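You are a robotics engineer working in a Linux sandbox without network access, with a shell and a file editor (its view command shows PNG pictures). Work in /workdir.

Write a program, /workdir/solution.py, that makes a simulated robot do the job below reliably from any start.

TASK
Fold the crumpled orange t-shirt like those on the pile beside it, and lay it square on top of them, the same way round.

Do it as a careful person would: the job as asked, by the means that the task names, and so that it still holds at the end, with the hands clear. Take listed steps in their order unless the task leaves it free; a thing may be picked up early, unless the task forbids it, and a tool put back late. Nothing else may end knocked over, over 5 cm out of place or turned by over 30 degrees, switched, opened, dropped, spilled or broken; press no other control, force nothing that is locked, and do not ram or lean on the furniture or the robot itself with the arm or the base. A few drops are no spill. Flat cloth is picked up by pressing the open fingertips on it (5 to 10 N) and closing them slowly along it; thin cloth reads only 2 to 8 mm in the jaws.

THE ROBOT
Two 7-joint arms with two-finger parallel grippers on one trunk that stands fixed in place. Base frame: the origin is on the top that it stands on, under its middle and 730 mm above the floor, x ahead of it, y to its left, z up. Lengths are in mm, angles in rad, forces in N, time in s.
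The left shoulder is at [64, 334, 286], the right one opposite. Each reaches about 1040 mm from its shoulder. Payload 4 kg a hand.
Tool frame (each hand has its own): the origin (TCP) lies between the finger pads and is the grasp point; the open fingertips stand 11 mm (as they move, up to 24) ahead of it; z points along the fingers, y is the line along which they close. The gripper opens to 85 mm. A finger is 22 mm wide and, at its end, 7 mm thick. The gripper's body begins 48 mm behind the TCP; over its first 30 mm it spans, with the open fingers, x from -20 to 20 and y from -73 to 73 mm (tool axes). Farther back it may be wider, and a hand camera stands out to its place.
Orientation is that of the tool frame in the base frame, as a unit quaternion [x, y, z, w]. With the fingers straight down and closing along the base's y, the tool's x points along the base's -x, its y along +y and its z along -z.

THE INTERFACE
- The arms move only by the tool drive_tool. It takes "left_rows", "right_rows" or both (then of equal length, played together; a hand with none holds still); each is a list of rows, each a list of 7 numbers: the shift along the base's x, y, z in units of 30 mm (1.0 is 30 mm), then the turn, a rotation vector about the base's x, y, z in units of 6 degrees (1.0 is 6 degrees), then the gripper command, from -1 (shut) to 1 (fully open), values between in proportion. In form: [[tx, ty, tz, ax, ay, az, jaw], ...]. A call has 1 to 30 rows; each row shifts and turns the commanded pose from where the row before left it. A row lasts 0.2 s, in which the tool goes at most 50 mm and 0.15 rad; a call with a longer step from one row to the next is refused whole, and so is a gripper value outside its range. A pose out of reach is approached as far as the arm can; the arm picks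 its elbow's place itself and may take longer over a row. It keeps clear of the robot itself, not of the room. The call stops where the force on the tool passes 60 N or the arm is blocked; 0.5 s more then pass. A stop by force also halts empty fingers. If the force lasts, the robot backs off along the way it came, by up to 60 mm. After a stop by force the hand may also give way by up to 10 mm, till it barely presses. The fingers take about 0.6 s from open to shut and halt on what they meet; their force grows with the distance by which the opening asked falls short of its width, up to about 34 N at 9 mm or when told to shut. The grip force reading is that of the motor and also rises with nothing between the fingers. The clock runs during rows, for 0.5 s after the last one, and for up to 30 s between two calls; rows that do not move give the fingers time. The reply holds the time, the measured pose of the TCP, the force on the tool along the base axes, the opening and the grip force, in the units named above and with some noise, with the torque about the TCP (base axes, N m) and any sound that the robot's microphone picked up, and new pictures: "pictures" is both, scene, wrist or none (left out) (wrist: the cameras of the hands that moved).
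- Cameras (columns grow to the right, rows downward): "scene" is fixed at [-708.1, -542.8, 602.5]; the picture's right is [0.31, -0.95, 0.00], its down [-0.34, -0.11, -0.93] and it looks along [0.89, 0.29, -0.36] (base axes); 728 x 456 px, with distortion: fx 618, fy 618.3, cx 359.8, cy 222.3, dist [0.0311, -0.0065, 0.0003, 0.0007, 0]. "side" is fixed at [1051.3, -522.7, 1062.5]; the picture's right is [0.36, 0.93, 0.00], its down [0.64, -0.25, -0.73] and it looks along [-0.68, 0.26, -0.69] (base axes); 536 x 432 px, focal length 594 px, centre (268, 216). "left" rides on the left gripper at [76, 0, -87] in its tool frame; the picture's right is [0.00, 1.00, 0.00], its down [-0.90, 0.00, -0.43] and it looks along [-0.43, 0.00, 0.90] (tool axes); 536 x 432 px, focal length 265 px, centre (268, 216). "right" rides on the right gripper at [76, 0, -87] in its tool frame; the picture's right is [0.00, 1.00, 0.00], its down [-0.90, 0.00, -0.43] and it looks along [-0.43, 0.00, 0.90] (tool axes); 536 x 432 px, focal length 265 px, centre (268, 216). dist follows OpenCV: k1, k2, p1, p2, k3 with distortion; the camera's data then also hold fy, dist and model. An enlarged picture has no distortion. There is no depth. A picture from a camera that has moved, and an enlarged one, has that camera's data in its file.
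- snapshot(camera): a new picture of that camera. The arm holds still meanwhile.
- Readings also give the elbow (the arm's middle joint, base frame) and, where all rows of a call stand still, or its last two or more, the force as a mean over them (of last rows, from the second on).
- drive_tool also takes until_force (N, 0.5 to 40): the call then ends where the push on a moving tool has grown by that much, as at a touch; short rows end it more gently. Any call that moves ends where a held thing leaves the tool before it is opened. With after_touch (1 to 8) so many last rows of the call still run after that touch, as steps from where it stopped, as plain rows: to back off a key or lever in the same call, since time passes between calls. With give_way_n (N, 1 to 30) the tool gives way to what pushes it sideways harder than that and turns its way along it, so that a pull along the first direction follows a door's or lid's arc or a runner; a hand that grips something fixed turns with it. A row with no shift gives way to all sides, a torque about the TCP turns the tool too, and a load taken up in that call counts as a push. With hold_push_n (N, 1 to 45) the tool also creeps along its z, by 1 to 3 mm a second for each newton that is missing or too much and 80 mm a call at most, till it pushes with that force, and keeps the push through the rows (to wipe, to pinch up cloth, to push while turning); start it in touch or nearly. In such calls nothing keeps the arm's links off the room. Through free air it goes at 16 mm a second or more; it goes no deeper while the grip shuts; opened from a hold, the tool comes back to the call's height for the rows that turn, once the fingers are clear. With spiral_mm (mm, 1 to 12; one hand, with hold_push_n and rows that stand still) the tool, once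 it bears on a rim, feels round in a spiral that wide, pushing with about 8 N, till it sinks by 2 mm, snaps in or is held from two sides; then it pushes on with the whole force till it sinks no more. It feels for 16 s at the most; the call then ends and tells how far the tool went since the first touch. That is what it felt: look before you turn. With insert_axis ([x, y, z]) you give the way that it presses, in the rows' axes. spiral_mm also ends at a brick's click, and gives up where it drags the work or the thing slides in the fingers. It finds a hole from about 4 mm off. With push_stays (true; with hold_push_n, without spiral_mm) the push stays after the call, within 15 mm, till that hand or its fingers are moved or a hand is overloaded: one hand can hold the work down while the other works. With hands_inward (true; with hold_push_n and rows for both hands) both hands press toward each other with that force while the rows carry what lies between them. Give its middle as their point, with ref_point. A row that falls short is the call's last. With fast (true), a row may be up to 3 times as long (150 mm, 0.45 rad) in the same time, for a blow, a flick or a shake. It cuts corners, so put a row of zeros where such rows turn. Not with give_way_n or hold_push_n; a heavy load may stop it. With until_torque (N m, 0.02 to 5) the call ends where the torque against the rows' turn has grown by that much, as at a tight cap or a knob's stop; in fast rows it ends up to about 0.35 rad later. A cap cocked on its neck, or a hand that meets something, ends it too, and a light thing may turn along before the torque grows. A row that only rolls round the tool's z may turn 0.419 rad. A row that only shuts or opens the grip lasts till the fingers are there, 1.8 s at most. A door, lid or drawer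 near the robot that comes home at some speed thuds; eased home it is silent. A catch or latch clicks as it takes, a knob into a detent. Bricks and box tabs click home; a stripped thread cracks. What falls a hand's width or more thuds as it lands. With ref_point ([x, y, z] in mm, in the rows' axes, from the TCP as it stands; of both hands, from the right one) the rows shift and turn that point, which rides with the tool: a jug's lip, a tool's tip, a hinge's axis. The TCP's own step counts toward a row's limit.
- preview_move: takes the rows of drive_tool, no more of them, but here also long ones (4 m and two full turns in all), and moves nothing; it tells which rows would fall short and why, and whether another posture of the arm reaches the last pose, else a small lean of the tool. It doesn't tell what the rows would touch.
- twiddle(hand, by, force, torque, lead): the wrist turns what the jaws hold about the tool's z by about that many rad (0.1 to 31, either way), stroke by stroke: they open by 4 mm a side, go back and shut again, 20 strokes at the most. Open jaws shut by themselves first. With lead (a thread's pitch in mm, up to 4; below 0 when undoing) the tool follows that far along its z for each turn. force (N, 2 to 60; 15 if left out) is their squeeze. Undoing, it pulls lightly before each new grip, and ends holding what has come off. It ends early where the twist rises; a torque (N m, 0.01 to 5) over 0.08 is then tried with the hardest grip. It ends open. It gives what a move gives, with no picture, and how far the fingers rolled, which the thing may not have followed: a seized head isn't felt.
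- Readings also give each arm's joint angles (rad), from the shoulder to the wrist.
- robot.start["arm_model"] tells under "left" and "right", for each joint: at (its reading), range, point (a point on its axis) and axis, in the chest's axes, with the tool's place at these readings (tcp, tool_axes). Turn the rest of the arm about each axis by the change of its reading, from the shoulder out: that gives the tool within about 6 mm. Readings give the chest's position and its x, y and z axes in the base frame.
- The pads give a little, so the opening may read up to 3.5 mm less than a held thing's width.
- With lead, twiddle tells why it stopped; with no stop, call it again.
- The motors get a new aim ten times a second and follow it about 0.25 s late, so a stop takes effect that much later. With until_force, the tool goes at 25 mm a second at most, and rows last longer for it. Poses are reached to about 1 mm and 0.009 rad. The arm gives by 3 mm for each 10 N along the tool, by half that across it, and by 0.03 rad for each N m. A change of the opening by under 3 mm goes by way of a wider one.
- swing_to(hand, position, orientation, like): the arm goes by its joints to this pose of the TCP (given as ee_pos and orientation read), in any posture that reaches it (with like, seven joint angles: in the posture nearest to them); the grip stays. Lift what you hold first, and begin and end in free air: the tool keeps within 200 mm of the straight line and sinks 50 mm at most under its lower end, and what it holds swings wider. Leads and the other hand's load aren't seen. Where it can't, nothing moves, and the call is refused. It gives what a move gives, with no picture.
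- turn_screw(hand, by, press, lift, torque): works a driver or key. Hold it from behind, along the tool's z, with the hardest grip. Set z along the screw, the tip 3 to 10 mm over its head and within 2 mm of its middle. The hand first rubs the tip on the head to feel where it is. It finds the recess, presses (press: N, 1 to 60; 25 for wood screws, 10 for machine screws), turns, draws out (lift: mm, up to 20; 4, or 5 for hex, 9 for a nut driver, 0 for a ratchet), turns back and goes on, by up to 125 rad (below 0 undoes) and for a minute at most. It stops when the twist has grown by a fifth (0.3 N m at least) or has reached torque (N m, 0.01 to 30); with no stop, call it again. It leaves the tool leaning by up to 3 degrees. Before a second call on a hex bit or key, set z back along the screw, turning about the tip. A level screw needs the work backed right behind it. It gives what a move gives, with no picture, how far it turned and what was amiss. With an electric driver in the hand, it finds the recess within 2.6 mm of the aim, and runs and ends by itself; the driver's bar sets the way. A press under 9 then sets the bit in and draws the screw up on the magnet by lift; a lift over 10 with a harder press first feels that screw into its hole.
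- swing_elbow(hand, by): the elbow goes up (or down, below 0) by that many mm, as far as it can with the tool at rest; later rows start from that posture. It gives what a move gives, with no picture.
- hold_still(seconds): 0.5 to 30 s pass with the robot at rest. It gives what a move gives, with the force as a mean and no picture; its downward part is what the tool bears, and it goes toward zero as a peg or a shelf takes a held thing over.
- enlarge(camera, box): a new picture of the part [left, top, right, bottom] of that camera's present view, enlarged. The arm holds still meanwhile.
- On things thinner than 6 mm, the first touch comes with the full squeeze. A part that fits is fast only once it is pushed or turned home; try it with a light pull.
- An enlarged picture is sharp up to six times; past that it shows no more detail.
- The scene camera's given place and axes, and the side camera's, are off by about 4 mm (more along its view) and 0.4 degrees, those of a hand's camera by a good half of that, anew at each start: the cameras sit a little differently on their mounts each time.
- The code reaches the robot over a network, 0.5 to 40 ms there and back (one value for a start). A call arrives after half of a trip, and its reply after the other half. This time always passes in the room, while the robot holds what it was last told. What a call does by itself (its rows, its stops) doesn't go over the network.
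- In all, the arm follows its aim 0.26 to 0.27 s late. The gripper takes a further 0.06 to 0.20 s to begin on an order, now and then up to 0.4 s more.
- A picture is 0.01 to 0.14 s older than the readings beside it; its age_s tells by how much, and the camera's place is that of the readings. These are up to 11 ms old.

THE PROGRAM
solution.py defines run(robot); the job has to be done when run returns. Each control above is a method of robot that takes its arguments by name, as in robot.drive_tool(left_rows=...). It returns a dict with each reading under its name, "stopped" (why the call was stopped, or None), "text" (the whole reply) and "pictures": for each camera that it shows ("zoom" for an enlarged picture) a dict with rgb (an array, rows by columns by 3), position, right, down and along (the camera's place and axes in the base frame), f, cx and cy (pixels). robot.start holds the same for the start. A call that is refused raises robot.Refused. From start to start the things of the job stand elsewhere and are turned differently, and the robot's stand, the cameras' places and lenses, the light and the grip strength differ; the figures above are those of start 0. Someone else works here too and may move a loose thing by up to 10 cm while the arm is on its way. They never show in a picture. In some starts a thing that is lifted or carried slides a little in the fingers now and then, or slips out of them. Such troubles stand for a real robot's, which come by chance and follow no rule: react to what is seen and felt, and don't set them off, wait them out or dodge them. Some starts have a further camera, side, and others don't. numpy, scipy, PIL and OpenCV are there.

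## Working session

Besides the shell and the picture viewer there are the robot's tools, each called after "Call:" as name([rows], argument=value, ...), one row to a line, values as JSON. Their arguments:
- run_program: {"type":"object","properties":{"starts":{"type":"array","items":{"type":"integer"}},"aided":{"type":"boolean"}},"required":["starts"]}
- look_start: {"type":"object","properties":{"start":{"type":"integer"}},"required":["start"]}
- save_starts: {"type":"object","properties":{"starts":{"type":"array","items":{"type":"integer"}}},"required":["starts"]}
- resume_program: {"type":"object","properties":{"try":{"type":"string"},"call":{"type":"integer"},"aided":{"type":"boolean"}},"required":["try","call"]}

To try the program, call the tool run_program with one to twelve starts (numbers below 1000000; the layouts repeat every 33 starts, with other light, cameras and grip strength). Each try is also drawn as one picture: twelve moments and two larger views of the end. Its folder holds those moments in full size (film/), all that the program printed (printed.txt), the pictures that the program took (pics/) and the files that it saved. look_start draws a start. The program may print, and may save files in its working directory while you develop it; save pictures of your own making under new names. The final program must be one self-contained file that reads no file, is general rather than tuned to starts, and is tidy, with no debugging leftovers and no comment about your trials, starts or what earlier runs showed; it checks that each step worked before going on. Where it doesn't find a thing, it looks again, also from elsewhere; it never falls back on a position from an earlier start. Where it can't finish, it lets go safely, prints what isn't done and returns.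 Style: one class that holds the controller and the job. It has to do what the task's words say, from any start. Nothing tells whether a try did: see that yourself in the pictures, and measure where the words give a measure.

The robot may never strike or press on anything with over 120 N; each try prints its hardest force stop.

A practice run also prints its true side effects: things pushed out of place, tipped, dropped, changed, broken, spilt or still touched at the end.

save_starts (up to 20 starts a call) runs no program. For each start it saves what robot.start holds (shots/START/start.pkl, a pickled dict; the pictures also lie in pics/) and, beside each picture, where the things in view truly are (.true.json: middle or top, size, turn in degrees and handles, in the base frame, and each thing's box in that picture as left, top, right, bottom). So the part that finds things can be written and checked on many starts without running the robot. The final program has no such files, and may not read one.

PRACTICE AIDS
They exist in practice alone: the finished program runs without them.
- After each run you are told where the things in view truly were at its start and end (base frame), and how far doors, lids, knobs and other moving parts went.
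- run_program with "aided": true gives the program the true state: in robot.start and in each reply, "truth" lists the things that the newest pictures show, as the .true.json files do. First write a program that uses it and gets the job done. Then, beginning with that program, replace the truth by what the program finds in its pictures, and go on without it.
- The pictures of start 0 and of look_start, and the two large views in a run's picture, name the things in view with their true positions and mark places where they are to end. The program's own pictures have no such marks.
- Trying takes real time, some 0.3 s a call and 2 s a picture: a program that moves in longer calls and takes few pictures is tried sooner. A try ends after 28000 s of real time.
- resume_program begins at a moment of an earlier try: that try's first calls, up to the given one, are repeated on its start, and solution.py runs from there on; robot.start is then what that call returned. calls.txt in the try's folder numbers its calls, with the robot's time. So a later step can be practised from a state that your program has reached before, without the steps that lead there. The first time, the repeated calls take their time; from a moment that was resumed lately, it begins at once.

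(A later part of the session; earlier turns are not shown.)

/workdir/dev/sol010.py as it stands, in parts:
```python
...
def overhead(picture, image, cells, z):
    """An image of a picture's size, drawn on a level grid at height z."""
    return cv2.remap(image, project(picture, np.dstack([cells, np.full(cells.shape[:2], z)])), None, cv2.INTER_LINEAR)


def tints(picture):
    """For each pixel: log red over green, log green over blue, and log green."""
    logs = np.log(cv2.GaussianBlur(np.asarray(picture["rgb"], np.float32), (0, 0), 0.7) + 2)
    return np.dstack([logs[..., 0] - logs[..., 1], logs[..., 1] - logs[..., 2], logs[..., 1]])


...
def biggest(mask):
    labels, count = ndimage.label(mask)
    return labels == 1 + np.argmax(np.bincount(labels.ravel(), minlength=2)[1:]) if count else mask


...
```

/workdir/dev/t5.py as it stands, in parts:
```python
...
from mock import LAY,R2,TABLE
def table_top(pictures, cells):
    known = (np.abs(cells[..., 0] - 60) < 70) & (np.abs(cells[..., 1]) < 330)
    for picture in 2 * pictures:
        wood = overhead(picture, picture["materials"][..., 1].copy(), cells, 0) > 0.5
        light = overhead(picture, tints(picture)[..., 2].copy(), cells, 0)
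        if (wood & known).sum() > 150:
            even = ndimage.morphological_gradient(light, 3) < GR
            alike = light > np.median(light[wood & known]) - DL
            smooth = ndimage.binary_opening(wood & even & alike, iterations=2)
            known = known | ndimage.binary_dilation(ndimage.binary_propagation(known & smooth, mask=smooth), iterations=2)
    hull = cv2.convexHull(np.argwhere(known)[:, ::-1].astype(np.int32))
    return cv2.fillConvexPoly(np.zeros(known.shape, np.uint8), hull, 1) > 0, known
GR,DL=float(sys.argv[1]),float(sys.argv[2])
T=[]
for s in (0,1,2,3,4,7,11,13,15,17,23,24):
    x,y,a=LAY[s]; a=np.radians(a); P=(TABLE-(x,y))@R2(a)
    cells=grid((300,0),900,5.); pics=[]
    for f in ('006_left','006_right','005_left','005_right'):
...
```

View /workdir/dev/o.png

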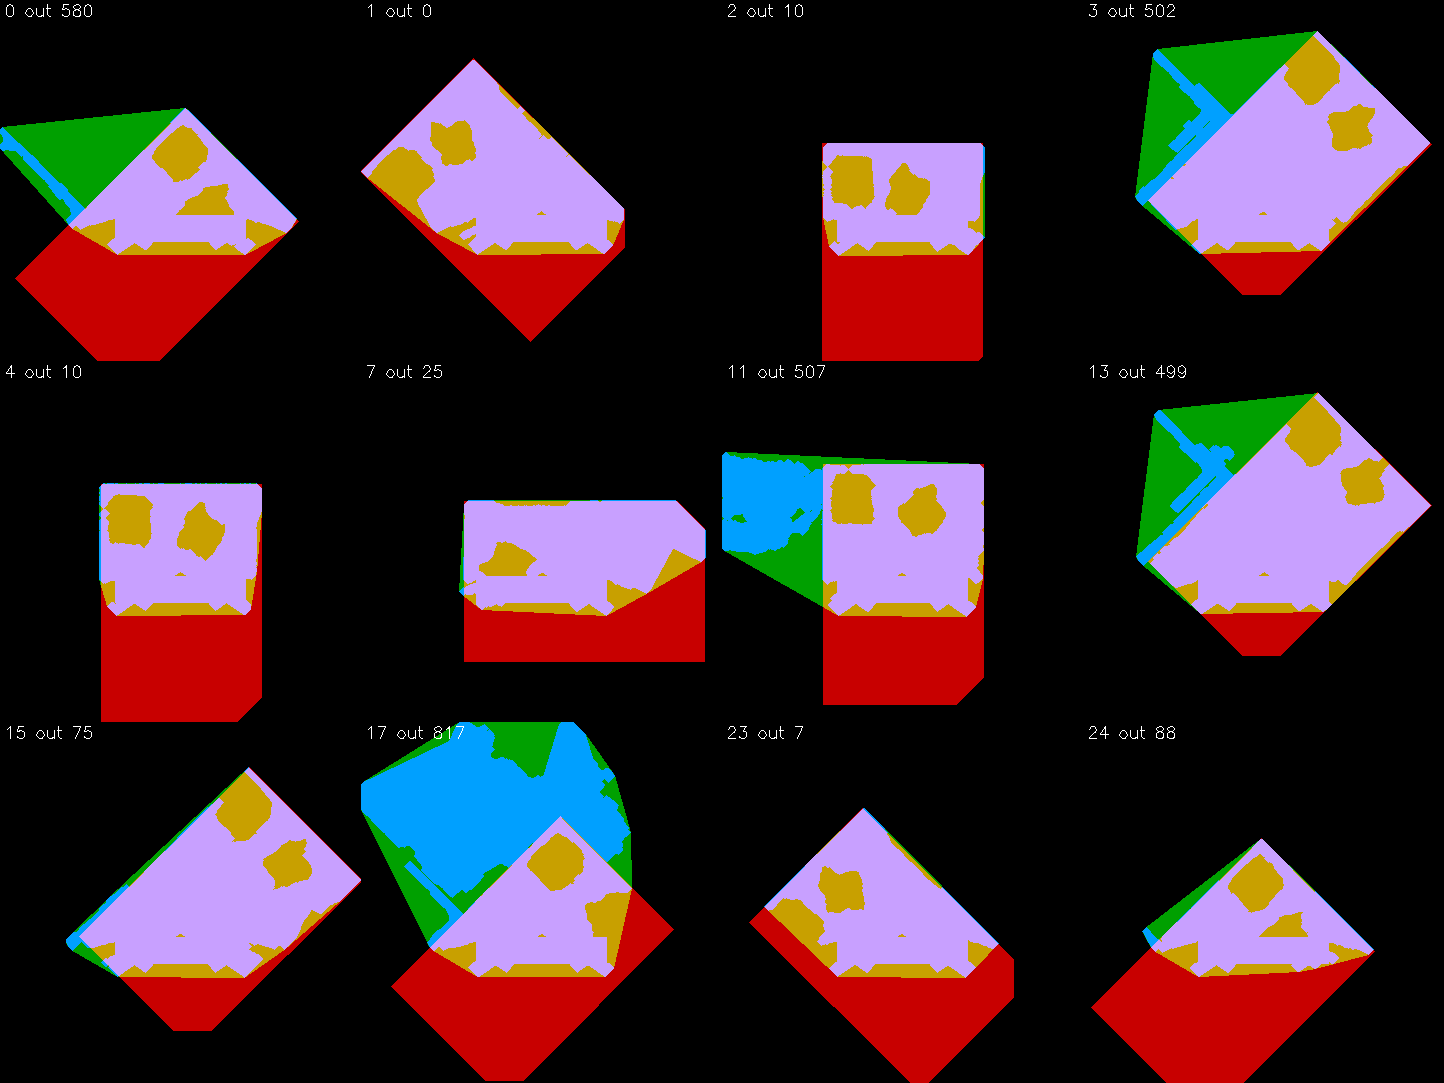

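```bash
cd /workdir && python3 - <<'E'
s=open('dev/t5.py').read()
a=s.index('def table_top'); b=s.index('GR,DL=')
s=s[:a]+'''def table_top(pictures, cells):
    known = (np.abs(cells[..., 0] - 70) < 80) & (np.abs(cells[..., 1]) < 280)
    votes = np.zeros(known.shape)
    for picture in pictures:
        wood = overhead(picture, picture["materials"][..., 1].copy(), cells, 0) > 0.5
        light = overhead(picture, tints(picture)[..., 2].copy(), cells, 0)
        sure = wood & (known | ndimage.binary_erosion(votes > 0, iterations=8))
        if sure.sum() > 150:
            bright = light > np.median(light[sure]) - DL
            even = ndimage.morphological_gradient(light, 3) < GR
            labels = ndimage.label(ndimage.binary_opening(wood & even & bright, iterations=2))[0]
            top = labels == 1 + np.argmax(np.bincount(labels[sure], minlength=2)[1:])
            votes += ndimage.binary_dilation(top, iterations=2) - 1.5 * (wood & ~bright)
    known = biggest(ndimage.binary_opening(votes > 0, iterations=2) | known)
    hull = cv2.convexHull(np.argwhere(known)[:, ::-1].astype(np.int32))
    return cv2.fillConvexPoly(np.zeros(known.shape, np.uint8), hull, 1) > 0, known
'''+s[b:]
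open('dev/t5.py','w').write(s)
E
python3 dev/t5.py .13 .45
```

```text
(no output)
```

View /workdir/dev/o.png

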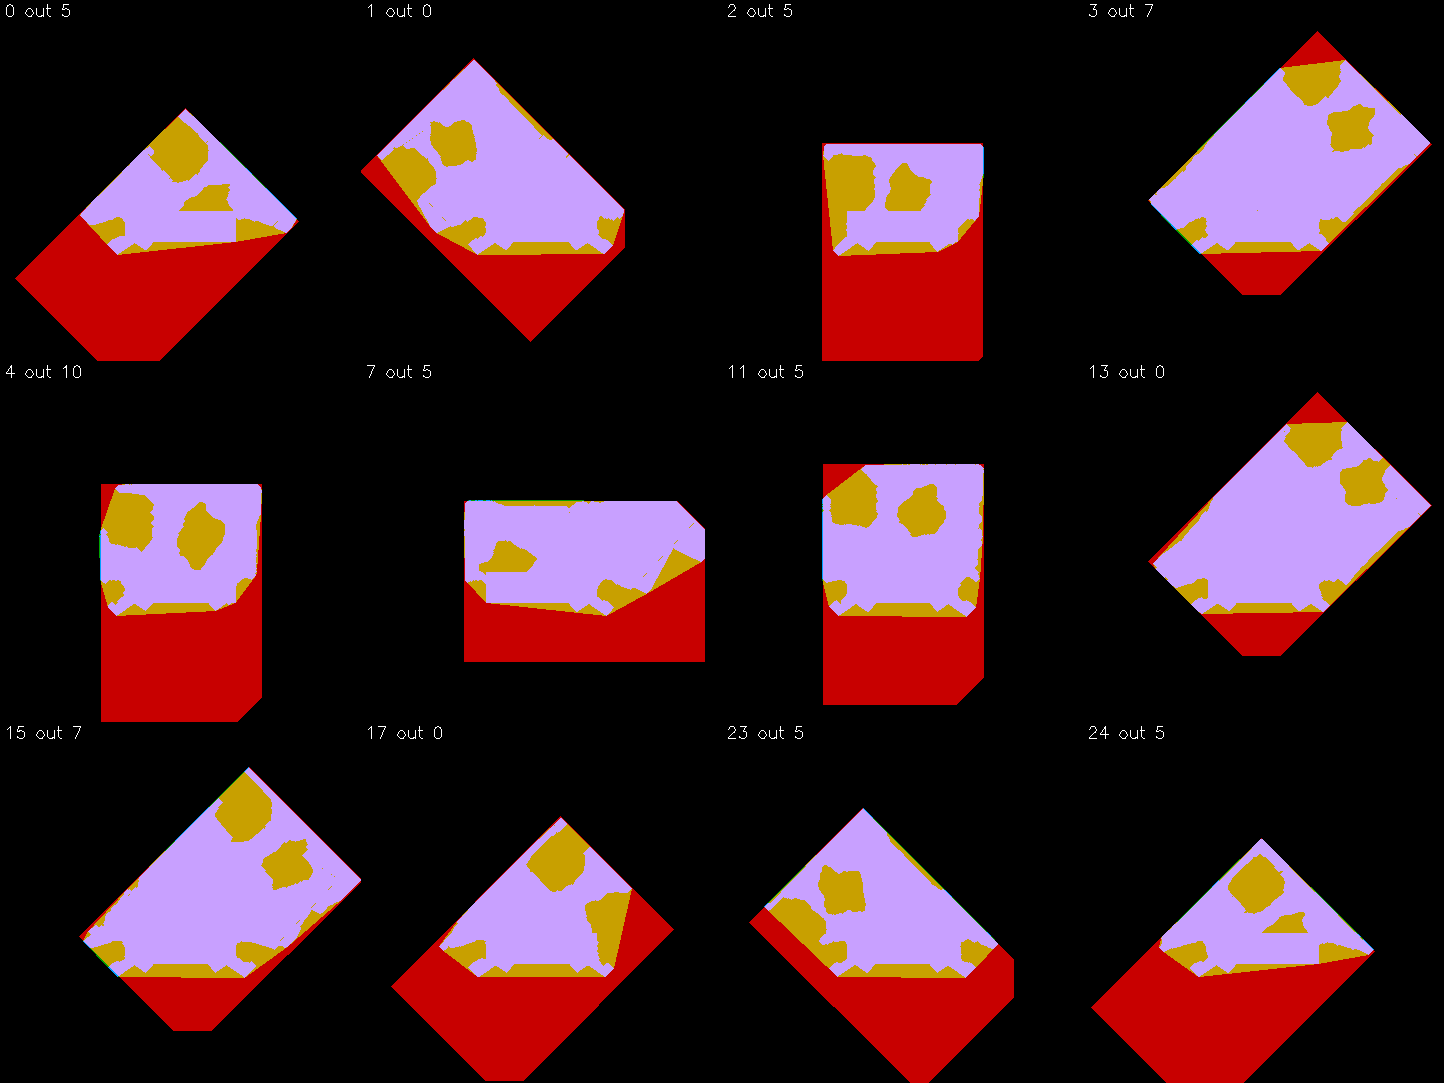

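```bash
cd /workdir && grep -h -E "^tail|^span|^fit .*neck" runs/010_start{4,5,8,9,28,31,32}/log.txt | cut -c1-220; grep -n -E "t=|^     [lr] " runs/010_start31/log.txt | sed -n 1,75p | cut -c1-170; for s in 4 5 8 9 10 12 14 16 20 28 31 32; do grep -h TRUTH runs/010_start$s/log.txt | head -8 | python3 -c "
import sys
print([eval(l[l.index('{'):])['centre'][:2] for l in sys.stdin])"; done
```

```text
tail [-392.5    2.5] error 6.519202405202649
fit [-126.96  195.52] -2.349651026503632 0.8553276337279385 neck [ -5.06 467.84] c [257.28 358.64] hand [97.42 26.63] print 502
span 411.42161507728764 408.84195644870385
tail [-440.    5.] error 47.80167361086848
fit [-131.14  207.53] -2.3292142856344613 0.8516703170462279 neck [ -4.08 469.37] c [256.08 359.08] hand [86.64 30.48] print 539
span 407.8896247703971 405.2874856140211
tail [-370.     2.5] error 11.884864324004713
fit [-132.25  181.47] -2.3482586906087892 0.8467773170210421 neck [ -2.45 468.3 ] c [256.86 353.1 ] hand [103.54  12.77] print 534
span 425.2288041578837 422.0
tail [-455.    17.5] error 8.32165848854662
fit [-108.43  172.57] -2.321684254053965 0.8394934591837229 neck [ -3.56 470.72] c [257.23 359.84] hand [127.33  19.75] print 372
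span 418.8953873407998 416.3620366164508
tail [-447.5   17.5] error 9.617692030835672
fit [-119.21  184.38] -2.37578660862149 0.8509643257129937 neck [ -6.76 468.18] c [253.54 358.  ] hand [110.09  27.03] print 357
span 411.0159527625173 408.4337319875525
tail [-475.    0.] error 8.54400374531753
fit [-122.12  184.21] -2.376287185656536 0.8539731218479574 neck [ -6.73 463.88] c [254.35 353.14] hand [108.18  24.87] print 404
span 413.1517528761062 410.58296470335824
tail [-467.5   20. ] error 10.5
fit [-117.98  185.77] -2.368575732164482 0.8559390608221293 neck [ -1.37 467.97] c [259.56 354.52] hand [110.15  28.09] print 360
1:#1 [7 t=7.6] swing_to n=0 {}
2:     l [178. 181. 450.] [-0.90045119  0.00633487 -0.00528407] err [-188.2   95.3  107.9] 128.4 F[-0.1, 0.1, 1.0] w85.3 g0.1 q[ 0.86 -0.28 -0.02  1.63 -0.    1.79  0.02]
3:     r [ 478. -258.  276.] [3.13959265 0.         0.        ] err [0. 0. 0.] 0.0 F[-0.4, 0.1, 0.3] w85.4 g0.1 q[-0.58  0.59 -1.23  1.57  0.56  1.39  2.44]
5:#2 [13 t=12.4] swing_to n=0 {}
6:     l [-103.  232.  450.] [-2.59873505 -0.00717375 -0.00407326] err [-280.9   51.7    0. ] 97.3 F[0.7, 0.1, 0.7] w85.3 g0.2 q[ 2.49 -0.29 -0.06  1.63 -0.02  1.78  0.04
7:     r [ 478. -258.  276.] [3.13959265 0.         0.        ] err [0. 0. 0.] 0.0 F[-0.1, -1.3, 0.3] w85.4 g0.1 q[-0.58  0.59 -1.23  1.57  0.56  1.39  2.44]
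9:#3 [16 t=13.7] drive_tool n=3 {'fast': True}
10:     l [-200.  283.  449.] [-2.97547621e+00 -1.65851011e-04  1.99221033e-03] err [ 0.5 -1.6 -0.8] 0.3 F[0.0, 0.0, 0.0] w85.3 g0.0 q[ 2.6  -0.11 -0.3   1.5  -0.03  1.75
11:     r [ 478. -258.  276.] [3.13959265 0.         0.        ] err [ 0.   0.1 -0.1] 0.0 F[0.5, -0.1, 0.2] w85.4 g0.0 q[-0.58  0.59 -1.23  1.57  0.56  1.39  2.44]
13:#4 [31 t=21.4] swing_to n=0 {}
14:     l [-199.  283.  449.] [-2.97331617e+00 -2.16200490e-03  1.82569303e-03] err [ 0.9 -2.  -0.7] 0.2 F[0.5, -0.9, 0.7] w85.3 g0.2 q[ 2.6  -0.11 -0.3   1.5  -0.04  1.7
15:     r [ 333. -144.  450.] [0.60367614 0.40973994 0.28214213] err [-145.7  114.6  174.7] 146.4 F[0.3, -0.4, 0.3] w85.4 g0.1 q[ 0.58 -0.31 -0.01  1.77 -0.01  1.19  0.02
20:#6 [209 t=27.7] drive_tool n=22 {'fast': True}
21:     l [-199.  283.  449.] [-2.97331617e+00 -2.16200490e-03  1.82569303e-03] err [ 0.9 -2.  -0.8] 0.2 F[-0.5, -0.3, -0.9] w85.3 g0.0 q[ 2.6  -0.11 -0.3   1.5  -0.04  1
22:     r [528. -94.  26.] [3.34590408e+00 3.16262215e-03 8.36435593e-03] err [1.4 3.3 6.2] 0.6 F[-0.1, 3.1, 11.9] w3.1 g19.7 q[ 0.26  0.87 -0.35  1.57  0.38  0.77  2.58]
24:#7 [293 t=30.5] drive_tool n=11 {'fast': True}
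25:     l [-199.  283.  449.] [-2.97331617e+00 -2.16200490e-03  1.82569303e-03] err [ 0.9 -2.1 -0.7] 0.2 F[-0.1, 0.0, 0.7] w85.3 g0.0 q[ 2.6  -0.11 -0.3   1.5  -0.04  1.7
26:     r [ 159. -170.  590.] [3.33931003 0.19786339 0.30877319] err [-3.4  0.5  0.1] 0.3 F[0.7, 0.2, -1.8] w3.1 g19.7 q[ 0.42 -0.41 -0.15  1.25 -0.22  1.95  2.65]
28:#8 [499 t=36.5] swing_to n=0 {}
29:     l [-199.  283.  449.] [-2.97331617e+00 -2.16200490e-03  1.82569303e-03] err [ 0.9 -2.  -0.7] 0.2 F[-0.7, -0.5, 0.4] w85.3 g0.1 q[ 2.6  -0.11 -0.3   1.5  -0.04  1.
30:     r [-102. -232.  590.] [ 3.76642678 -0.31386552  0.19258193] err [-2.652e+02 -6.160e+01 -2.000e-01] 36.0 F[0.2, 0.5, -0.4] w3.1 g19.8 q[ 2.52 -0.39 -0.02  1.26 -0.
37:#11 [631 t=42.4] drive_tool n=26 {'pictures': 'wrist', 'fast': True}
38:     l [-196.  156.  470.] [-2.55390628 -0.45418552 -0.30241626] err [ 1.4 -1.6  0.2] 0.3 F[-0.5, -0.3, -0.1] w85.3 g0.0 q[ 2.5  -0.39 -0.01  1.77 -0.03  1.22  0.04]
39:     r [-412. -310.  311.] [ 3.76991379e+00 -4.42251449e-03  6.66077487e-04] err [-2.3  0.2  1.1] 0.3 F[0.5, 0.0, -0.1] w3.1 g19.6 q[ 2.84  0.43 -0.4   1.34  0.17  1.4
47:#14 [800 t=47.7] drive_tool n=16 {'fast': True}
48:     l [-468.  -24.   27.] [-1.26700288 -0.00634733 -0.00526344] err [-0.8 -1.3  6.6] 0.5 F[1.3, 0.7, 9.5] w2.5 g28.1 q[ 2.56  1.04  0.01  1.06 -0.01  1.02 -1.28]
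49:     r [-412. -310.  311.] [ 3.76991379e+00 -4.42251449e-03  6.66077487e-04] err [-2.3  0.2  1. ] 0.3 F[0.1, 0.0, -0.8] w3.1 g19.8 q[ 2.84  0.43 -0.4   1.34  0.17  1.4
51:#15 [890 t=50.6] drive_tool n=11 {'fast': True}
52:     l [-600.  246.  402.] [-1.57079633 -0.36001289 -0.04980415] err [-0.3  0.6  1.6] 0.2 F[0.2, -1.0, 0.0] w2.5 g27.4 q[ 2.99  0.63 -0.06  0.73  0.04  1.42 -1.46]
53:     r [-602. -247.  399.] [ 1.57367402 -0.3614821   0.04501277] err [-2.3 -2.2 -1.3] 0.2 F[0.0, 0.6, 0.1] w3.1 g19.4 q[ 3.04  0.63  0.08  0.74 -0.06  1.41 -1.42]
60:#18 [1130 t=56.8] drive_tool n=23 {'pictures': 'wrist', 'fast': True}
61:     l [-214.  245.   34.] [-1.57362518e+00  7.07409157e-03  1.40441524e-03] err [1.  0.3 0.6] 0.2 F[-0.1, 0.0, 0.1] w2.5 g27.2 q[ 2.71  0.54 -0.16  2.36  0.32  0.26 -
62:     r [-195. -158.  472.] [ 2.5527012  -0.45799166  0.31256104] err [ 2.1 -0.7  1.5] 0.4 F[-0.1, -0.9, 0.2] w85.6 g0.0 q[ 2.48 -0.4  -0.03  1.77 -0.03  1.21  0.04]
70:#21 [1283 t=61.0] drive_tool n=16 {'fast': True}
71:     l [-214.  245.   34.] [-1.57362518e+00  7.07409157e-03  1.40441524e-03] err [1.  0.3 0.5] 0.2 F[-0.8, 0.3, 0.2] w2.5 g28.0 q[ 2.71  0.54 -0.16  2.36  0.32  0.26 -
72:     r [-512.  -43.   26.] [ 3.90780213 -0.00929804  0.00702847] err [-2.   0.9  6.2] 0.7 F[-0.2, -1.9, 8.2] w3.5 g27.9 q[ 2.59  1.06 -0.19  1.04  0.2   1.04  1.12]
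75:#22 [1411 t=64.4] drive_tool n=11 {'fast': True}
76:     l [-610.  142.  469.] [-1.56637482 -0.5501043  -0.15603   ] err [-0.1  0.5  2.6] 0.5 F[0.5, -0.1, -0.3] w2.5 g27.9 q[ 2.72  0.6  -0.4   0.7   0.3   1.3  -1.41]
77:     r [-611. -273.  421.] [ 4.71528333 -0.42752784  0.03357963] err [-0.7 -3.3  0.7] 0.4 F[-1.0, 0.3, -0.2] w3.5 g27.6 q[ 2.9   0.63 -0.4   0.74  0.28  1.38  1.54]
84:#25 [1607 t=71.7] drive_tool n=30 {'fast': True}
85:     l [-214.  154.  388.] [-2.30203261 -0.34012279 -0.23119832] err [-16.7  -2.9 -82. ] 16.2 F[0.0, 0.0, -0.4] w85.2 g0.0 q[ 2.08 -0.28 -0.34  1.89 -0.16  1.11 -0.08]
86:     r [-197. -186.  388.] [ 3.09466249 -0.32503752  0.22515744] err [  0.4 -29.1 -82.5] 32.5 F[0.2, 0.4, 0.1] w85.3 g0.1 q[ 2.01 -0.37 -0.39  1.93 -0.21  1.17  0.74]
88:#26 [1611 t=72.9] drive_tool n=3 {'pictures': 'wrist', 'fast': True}
89:     l [-199.  156.  470.] [-2.55330434 -0.45640751 -0.3096742 ] err [-1.3 -0.8 -0.4] 0.3 F[-0.2, 0.9, 0.2] w85.2 g0.1 q[ 2.18 -0.4  -0.18  1.77 -0.18  1.22  0.21]
90:     r [-198. -157.  471.] [ 2.55071098 -0.45816414  0.31100546] err [-1.2  0.   1. ] 0.3 F[-0.2, -0.1, 0.8] w85.3 g0.1 q[ 1.87 -0.43 -0.31  1.76 -0.33  1.27  0.38]
104:#29 [1714 t=78.4] drive_tool n=16 {'fast': True}
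105:     l [-434.  112.   27.] [-1.56796747 -0.00848249 -0.00284083] err [-3.4 -0.2  7.4] 0.5 F[-2.3, -0.6, 11.2] w3.8 g27.2 q[ 2.54  0.89 -0.32  1.5   0.35  0.8  -1.42]
106:     r [-492. -182.   26.] [ 1.57928284 -0.00566959  0.00280479] err [-4.4 -1.5  6.4] 0.6 F[-1.8, 0.3, 6.8] w3.9 g2.9 q[ 2.57  1.01 -0.6   1.36  0.62  0.96 -1.73]
108:#30 [1891 t=86.1] drive_tool n=20 {'pictures': 'wrist', 'fast': True}
109:     l [-199.  157.  474.] [-2.55131591 -0.45472448 -0.30758317] err [-1.3 -0.4  4. ] 0.2 F[-0.4, 0.4, 0.6] w85.4 g0.0 q[ 2.38 -0.39 -0.08  1.75 -0.08  1.23  0.1 ]
110:     r [-195. -156.  469.] [ 2.54673415 -0.45666246  0.31365503] err [ 2.   1.3 -0.9] 0.4 F[-0.2, 0.9, -0.5] w85.3 g0.1 q[ 1.94 -0.42 -0.27  1.77 -0.29  1.25  0.34]
118:#33 [1968 t=91.0] drive_tool n=15 {'fast': True}
119:     l [-199.  286.  333.] [-2.97132249e+00 -1.70129071e-04  1.99351241e-03] err [0.6 0.8 2.7] 0.1 F[-0.4, 0.1, -0.1] w85.4 g0.1 q[ 2.48 -0.11 -0.42  1.86 -0.04  1.38
120:     r [-286. -223.   28.] [ 3.14359265 -0.01001764  0.01798935] err [-2.6  2.3  8.3] 1.2 F[-0.2, 4.8, 20.5] w5.7 g18.4 q[ 2.51  0.68 -0.47  2.14  0.72  0.47 -0.4 ]
122:#34 [2059 t=98.3] drive_tool n=23 {'pictures': 'wrist', 'fast': True}
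123:     l [-198.  157.  471.] [-2.54932869 -0.45428794 -0.30794625] err [-0.3  0.1  0.8] 0.1 F[0.2, -1.1, -0.1] w85.4 g0.1 q[ 2.38 -0.39 -0.08  1.77 -0.08  1.22  0.09]
124:     r [-193. -156.  469.] [ 2.55131591 -0.45658236  0.30811842] err [ 4.2  1.3 -0.8] 0.1 F[-0.6, -0.6, -0.2] w84.8 g0.1 q[ 2.45 -0.4  -0.03  1.78 -0.05  1.21  0.07]
132:#37 [2099 t=104.2] drive_tool n=21 {'fast': True}
133:     l [-302.  -61.   28.] [ 0.02399885 -0.00397542 -0.0020477 ] err [-1.3 -2.5  6.9] 0.3 F[0.0, -0.6, 10.5] w3.9 g28.2 q[ 2.46  0.85  0.26  1.55 -0.28  0.78 -2.12]
134:     r [-201. -285.  331.] [ 2.97132249e+00 -2.16364076e-03 -1.82338273e-03] err [-0.9  0.2  0.9] 0.2 F[0.6, -0.7, 0.7] w84.8 g0.1 q[ 2.55 -0.1  -0.36  1.87 -0.04  1.
136:#38 [2124 t=106.2] drive_tool n=7 {'pictures': 'wrist'}
137:     l [-303.   62.  269.] [0.02199911 0.00195576 0.00402151] err [-0.4  1.6  1.6] 0.3 F[0.3, 0.9, -0.5] w3.7 g27.3 q[ 2.72  0.38  0.32  1.52 -0.12  1.26 -2.41]
138:     r [-201. -285.  331.] [ 2.97132249e+00 -2.16364076e-03 -1.82338273e-03] err [-0.9  0.3  0.8] 0.2 F[-0.6, -0.1, -0.1] w84.8 g0.1 q[ 2.55 -0.1  -0.36  1.87 -0.04  
145:#41 [2144 t=108.3] drive_tool n=7 {'fast': True}
146:     l [-101.  231.  349.] [-1.02935707 -0.00151356  0.00545364] err [ 1.7 -0.9  1.7] 0.3 F[0.3, 0.1, -0.1] w3.7 g27.9 q[ 2.63 -0.3   0.04  1.96  0.    1.48 -1.57]
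147:     r [-201. -285.  331.] [ 2.96932915e+00 -2.16527174e-03 -1.82106957e-03] err [-0.8  0.4  0.8] 0.2 F[0.0, 1.2, -0.2] w84.8 g0.0 q[ 2.55 -0.1  -0.36  1.87 -0.04  1.
149:#42 [2190 t=114.0] swing_to n=0 {}
150:     l [206. 208. 347.] [ 0.8709595  -0.00265605  0.00096929] err [ 3.083e+02 -2.440e+01 -1.000e-01] 108.9 F[0.0, -0.3, 0.1] w3.7 g28.1 q[ 0.67 -0.3  -0.01  1.97 -0. 
151:     r [-201. -285.  331.] [ 2.97132249e+00 -2.16364076e-03 -1.82338273e-03] err [-0.8  0.3  0.8] 0.2 F[-0.3, 0.9, -1.0] w84.8 g0.1 q[ 2.55 -0.1  -0.36  1.87 -0.04  1
153:#43 [2203 t=115.5] drive_tool n=4 {'fast': True}
154:     l [248. 248. 310.] [ 1.56796747e+00 -1.41242326e-03  1.41642446e-03] err [-0.1  0.5 -0.7] 0.2 F[-1.1, -0.4, -1.3] w3.7 g27.9 q[ 0.44 -0.24  0.02  2.05  0.01  1.3
155:     r [-201. -285.  331.] [ 2.97132249e+00 -2.16364076e-03 -1.82338273e-03] err [-0.8  0.3  0.8] 0.2 F[-0.1, -0.3, -0.1] w84.8 g0.0 q[ 2.55 -0.1  -0.36  1.87 -0.04  
162:#46 [2261 t=121.6] drive_tool n=26 {'pictures': 'wrist', 'fast': True}
163:     l [342. 247. 378.] [-0.00204082  0.40458798 -0.00443864] err [-1.1 -0.3 -1.6] 0.4 F[-0.7, 0.1, -0.2] w85.3 g0.0 q[ 0.24 -0.32 -0.14  1.96  0.11  1.13 -0.41]
164:     r [-201. -285.  331.] [ 2.97132249e+00 -4.15714835e-03 -1.65325206e-03] err [-0.9  0.2  0.9] 0.3 F[0.4, 0.3, 0.4] w84.8 g0.1 q[ 2.55 -0.1  -0.36  1.87 -0.04  1.3
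[[345.0, -110.0], [345.0, -110.0], [345.0, -110.0], [345.0, -110.0], [345.0, -110.0], [345.0, -110.0], [94.0, -178.0], [-144.0, -234.0]]
[[359.0, -127.0], [359.0, -127.0], [359.0, -127.0], [359.0, -127.0], [359.0, -127.0], [359.0, -128.0], [94.0, -153.0], [-140.0, -234.0]]
[[365.0, -78.0], [365.0, -78.0], [365.0, -78.0], [365.0, -78.0], [365.0, -78.0], [365.0, -79.0], [97.0, -162.0], [-137.0, -233.0]]
[[369.0, -88.0], [369.0, -88.0], [369.0, -88.0], [369.0, -88.0], [369.0, -88.0], [370.0, -88.0], [109.0, -189.0], [-139.0, -246.0]]
[[412.0, -115.0], [412.0, -115.0], [412.0, -115.0], [412.0, -115.0], [412.0, -115.0], [413.0, -115.0], [101.0, -147.0], [-127.0, -212.0]]
[[330.0, -20.0], [330.0, -20.0], [330.0, -20.0], [330.0, -20.0], [330.0, -20.0], [331.0, -20.0], [105.0, -163.0], [-131.0, -210.0]]
[[377.0, -93.0], [377.0, -93.0], [377.0, -93.0], [377.0, -93.0], [377.0, -93.0], [378.0, -94.0], [117.0, -151.0], [-132.0, -210.0]]
[[392.0, -112.0], [392.0, -112.0], [392.0, -112.0], [392.0, -112.0], [392.0, -112.0], [393.0, -112.0], [124.0, -145.0], [-113.0, -207.0]]
[[334.0, -85.0], [334.0, -85.0], [334.0, -85.0], [334.0, -85.0], [334.0, -85.0], [335.0, -85.0], [134.0, -150.0], [-110.0, -205.0]]
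[[318.0, -93.0], [318.0, -93.0], [318.0, -93.0], [318.0, -93.0], [318.0, -93.0], [319.0, -93.0], [95.0, -173.0], [-134.0, -249.0]]
[[399.0, -123.0], [399.0, -123.0], [399.0, -123.0], [399.0, -123.0], [399.0, -123.0], [400.0, -123.0], [93.0, -180.0], [-127.0, -246.0]]
[[365.0, -112.0], [365.0, -112.0], [365.0, -112.0], [365.0, -112.0], [365.0, -112.0], [366.0, -112.0], [97.0, -178.0], [-132.0, -247.0]]
```

```bash
cd /workdir && for r in runs/003_start11 runs/004_start4 runs/008_start4 runs/009_start5 runs/010_start4 runs/010_start10 runs/010_start31; do echo $r; cat $r/log.txt $r/printed.txt 2>/dev/null | grep -o -E "\[[0-9]+ t=[0-9.]+\]" | tr '\n' ' ' | cut -c1-900; echo; done; head -30 runs/008_start4/calls.txt; ls -la --time-style=full-iso runs | head -20
```

```text
runs/003_start11

runs/004_start4

runs/008_start4

runs/009_start5

runs/010_start4
[20 t=7.8] [33 t=12.7] [35 t=14.0] [52 t=22.3] [144 t=28.1] [252 t=30.9] [434 t=37.4] [577 t=43.3] [811 t=52.5] [938 t=55.2] [1182 t=61.7] [1499 t=70.9] [1612 t=74.1] [1812 t=81.9] [1819 t=82.9] [1872 t=88.9] [1947 t=96.4] [1973 t=100.4] [2036 t=108.2] [2054 t=111.5] [2076 t=113.2] [2101 t=115.4] [2171 t=121.0] [2190 t=122.4] [2241 t=129.1] 

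runs/010_start10
[21 t=7.9] [34 t=12.7] [37 t=14.0] [57 t=21.7] [321 t=32.4] [435 t=35.2] [566 t=41.9] [749 t=47.7] [928 t=51.8] [1108 t=53.8] 

runs/010_start31
[7 t=7.6] [13 t=12.4] [16 t=13.7] [31 t=21.4] [209 t=27.7] [293 t=30.5] [499 t=36.5] [631 t=42.4] [800 t=47.7] [890 t=50.6] [1130 t=56.8] [1283 t=61.0] [1411 t=64.4] [1607 t=71.7] [1611 t=72.9] [1714 t=78.4] [1891 t=86.1] [1968 t=91.0] [2059 t=98.3] [2099 t=104.2] [2124 t=106.2] [2144 t=108.3] [2190 t=114.0] [2203 t=115.5] [2261 t=121.6] 

1 20.6 s hold_still
total 232
drwxr-xr-x 58 agent agent 4096 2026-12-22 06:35:50.824895535 +0000 .
drwxr-xr-x  8 agent agent 4096 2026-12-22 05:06:53.868670431 +0000 ..
drwxr-xr-x  4 agent agent 4096 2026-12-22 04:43:03.448610098 +0000 003_start11
drwxr-xr-x  4 agent agent 4096 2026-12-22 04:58:56.380650291 +0000 004_start10
drwxr-xr-x  4 agent agent 4096 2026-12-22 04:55:35.152641804 +0000 004_start12
drwxr-xr-x  4 agent agent 4096 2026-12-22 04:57:02.992645508 +0000 004_start4
drwxr-xr-x  4 agent agent 4096 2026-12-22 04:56:00.500642873 +0000 004_start8
drwxr-xr-x  4 agent agent 4096 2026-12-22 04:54:51.060639944 +0000 004_start9
drwxr-xr-x  4 agent agent 4096 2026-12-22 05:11:24.768681857 +0000 005_start0
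drwxr-xr-x  4 agent agent 4096 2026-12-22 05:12:37.048684905 +0000 005_start1
drwxr-xr-x  4 agent agent 4096 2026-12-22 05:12:31.312684663 +0000 005_start11
drwxr-xr-x  4 agent agent 4096 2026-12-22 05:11:18.320681585 +0000 005_start13
drwxr-xr-x  4 agent agent 4096 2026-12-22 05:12:37.016684904 +0000 005_start15
drwxr-xr-x  4 agent agent 4096 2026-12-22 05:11:21.316681711 +0000 005_start17
drwxr-xr-x  4 agent agent 4096 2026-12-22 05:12:42.084685118 +0000 005_start2
drwxr-xr-x  4 agent agent 4096 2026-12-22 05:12:43.224685166 +0000 005_start23
drwxr-xr-x  4 agent agent 4096 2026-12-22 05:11:29.036682037 +0000 005_start24
drwxr-xr-x  4 agent agent 4096 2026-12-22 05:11:25.176681874 +0000 005_start3
drwxr-xr-x  4 agent agent 4096 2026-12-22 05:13:33.376687281 +0000 005_start4
```

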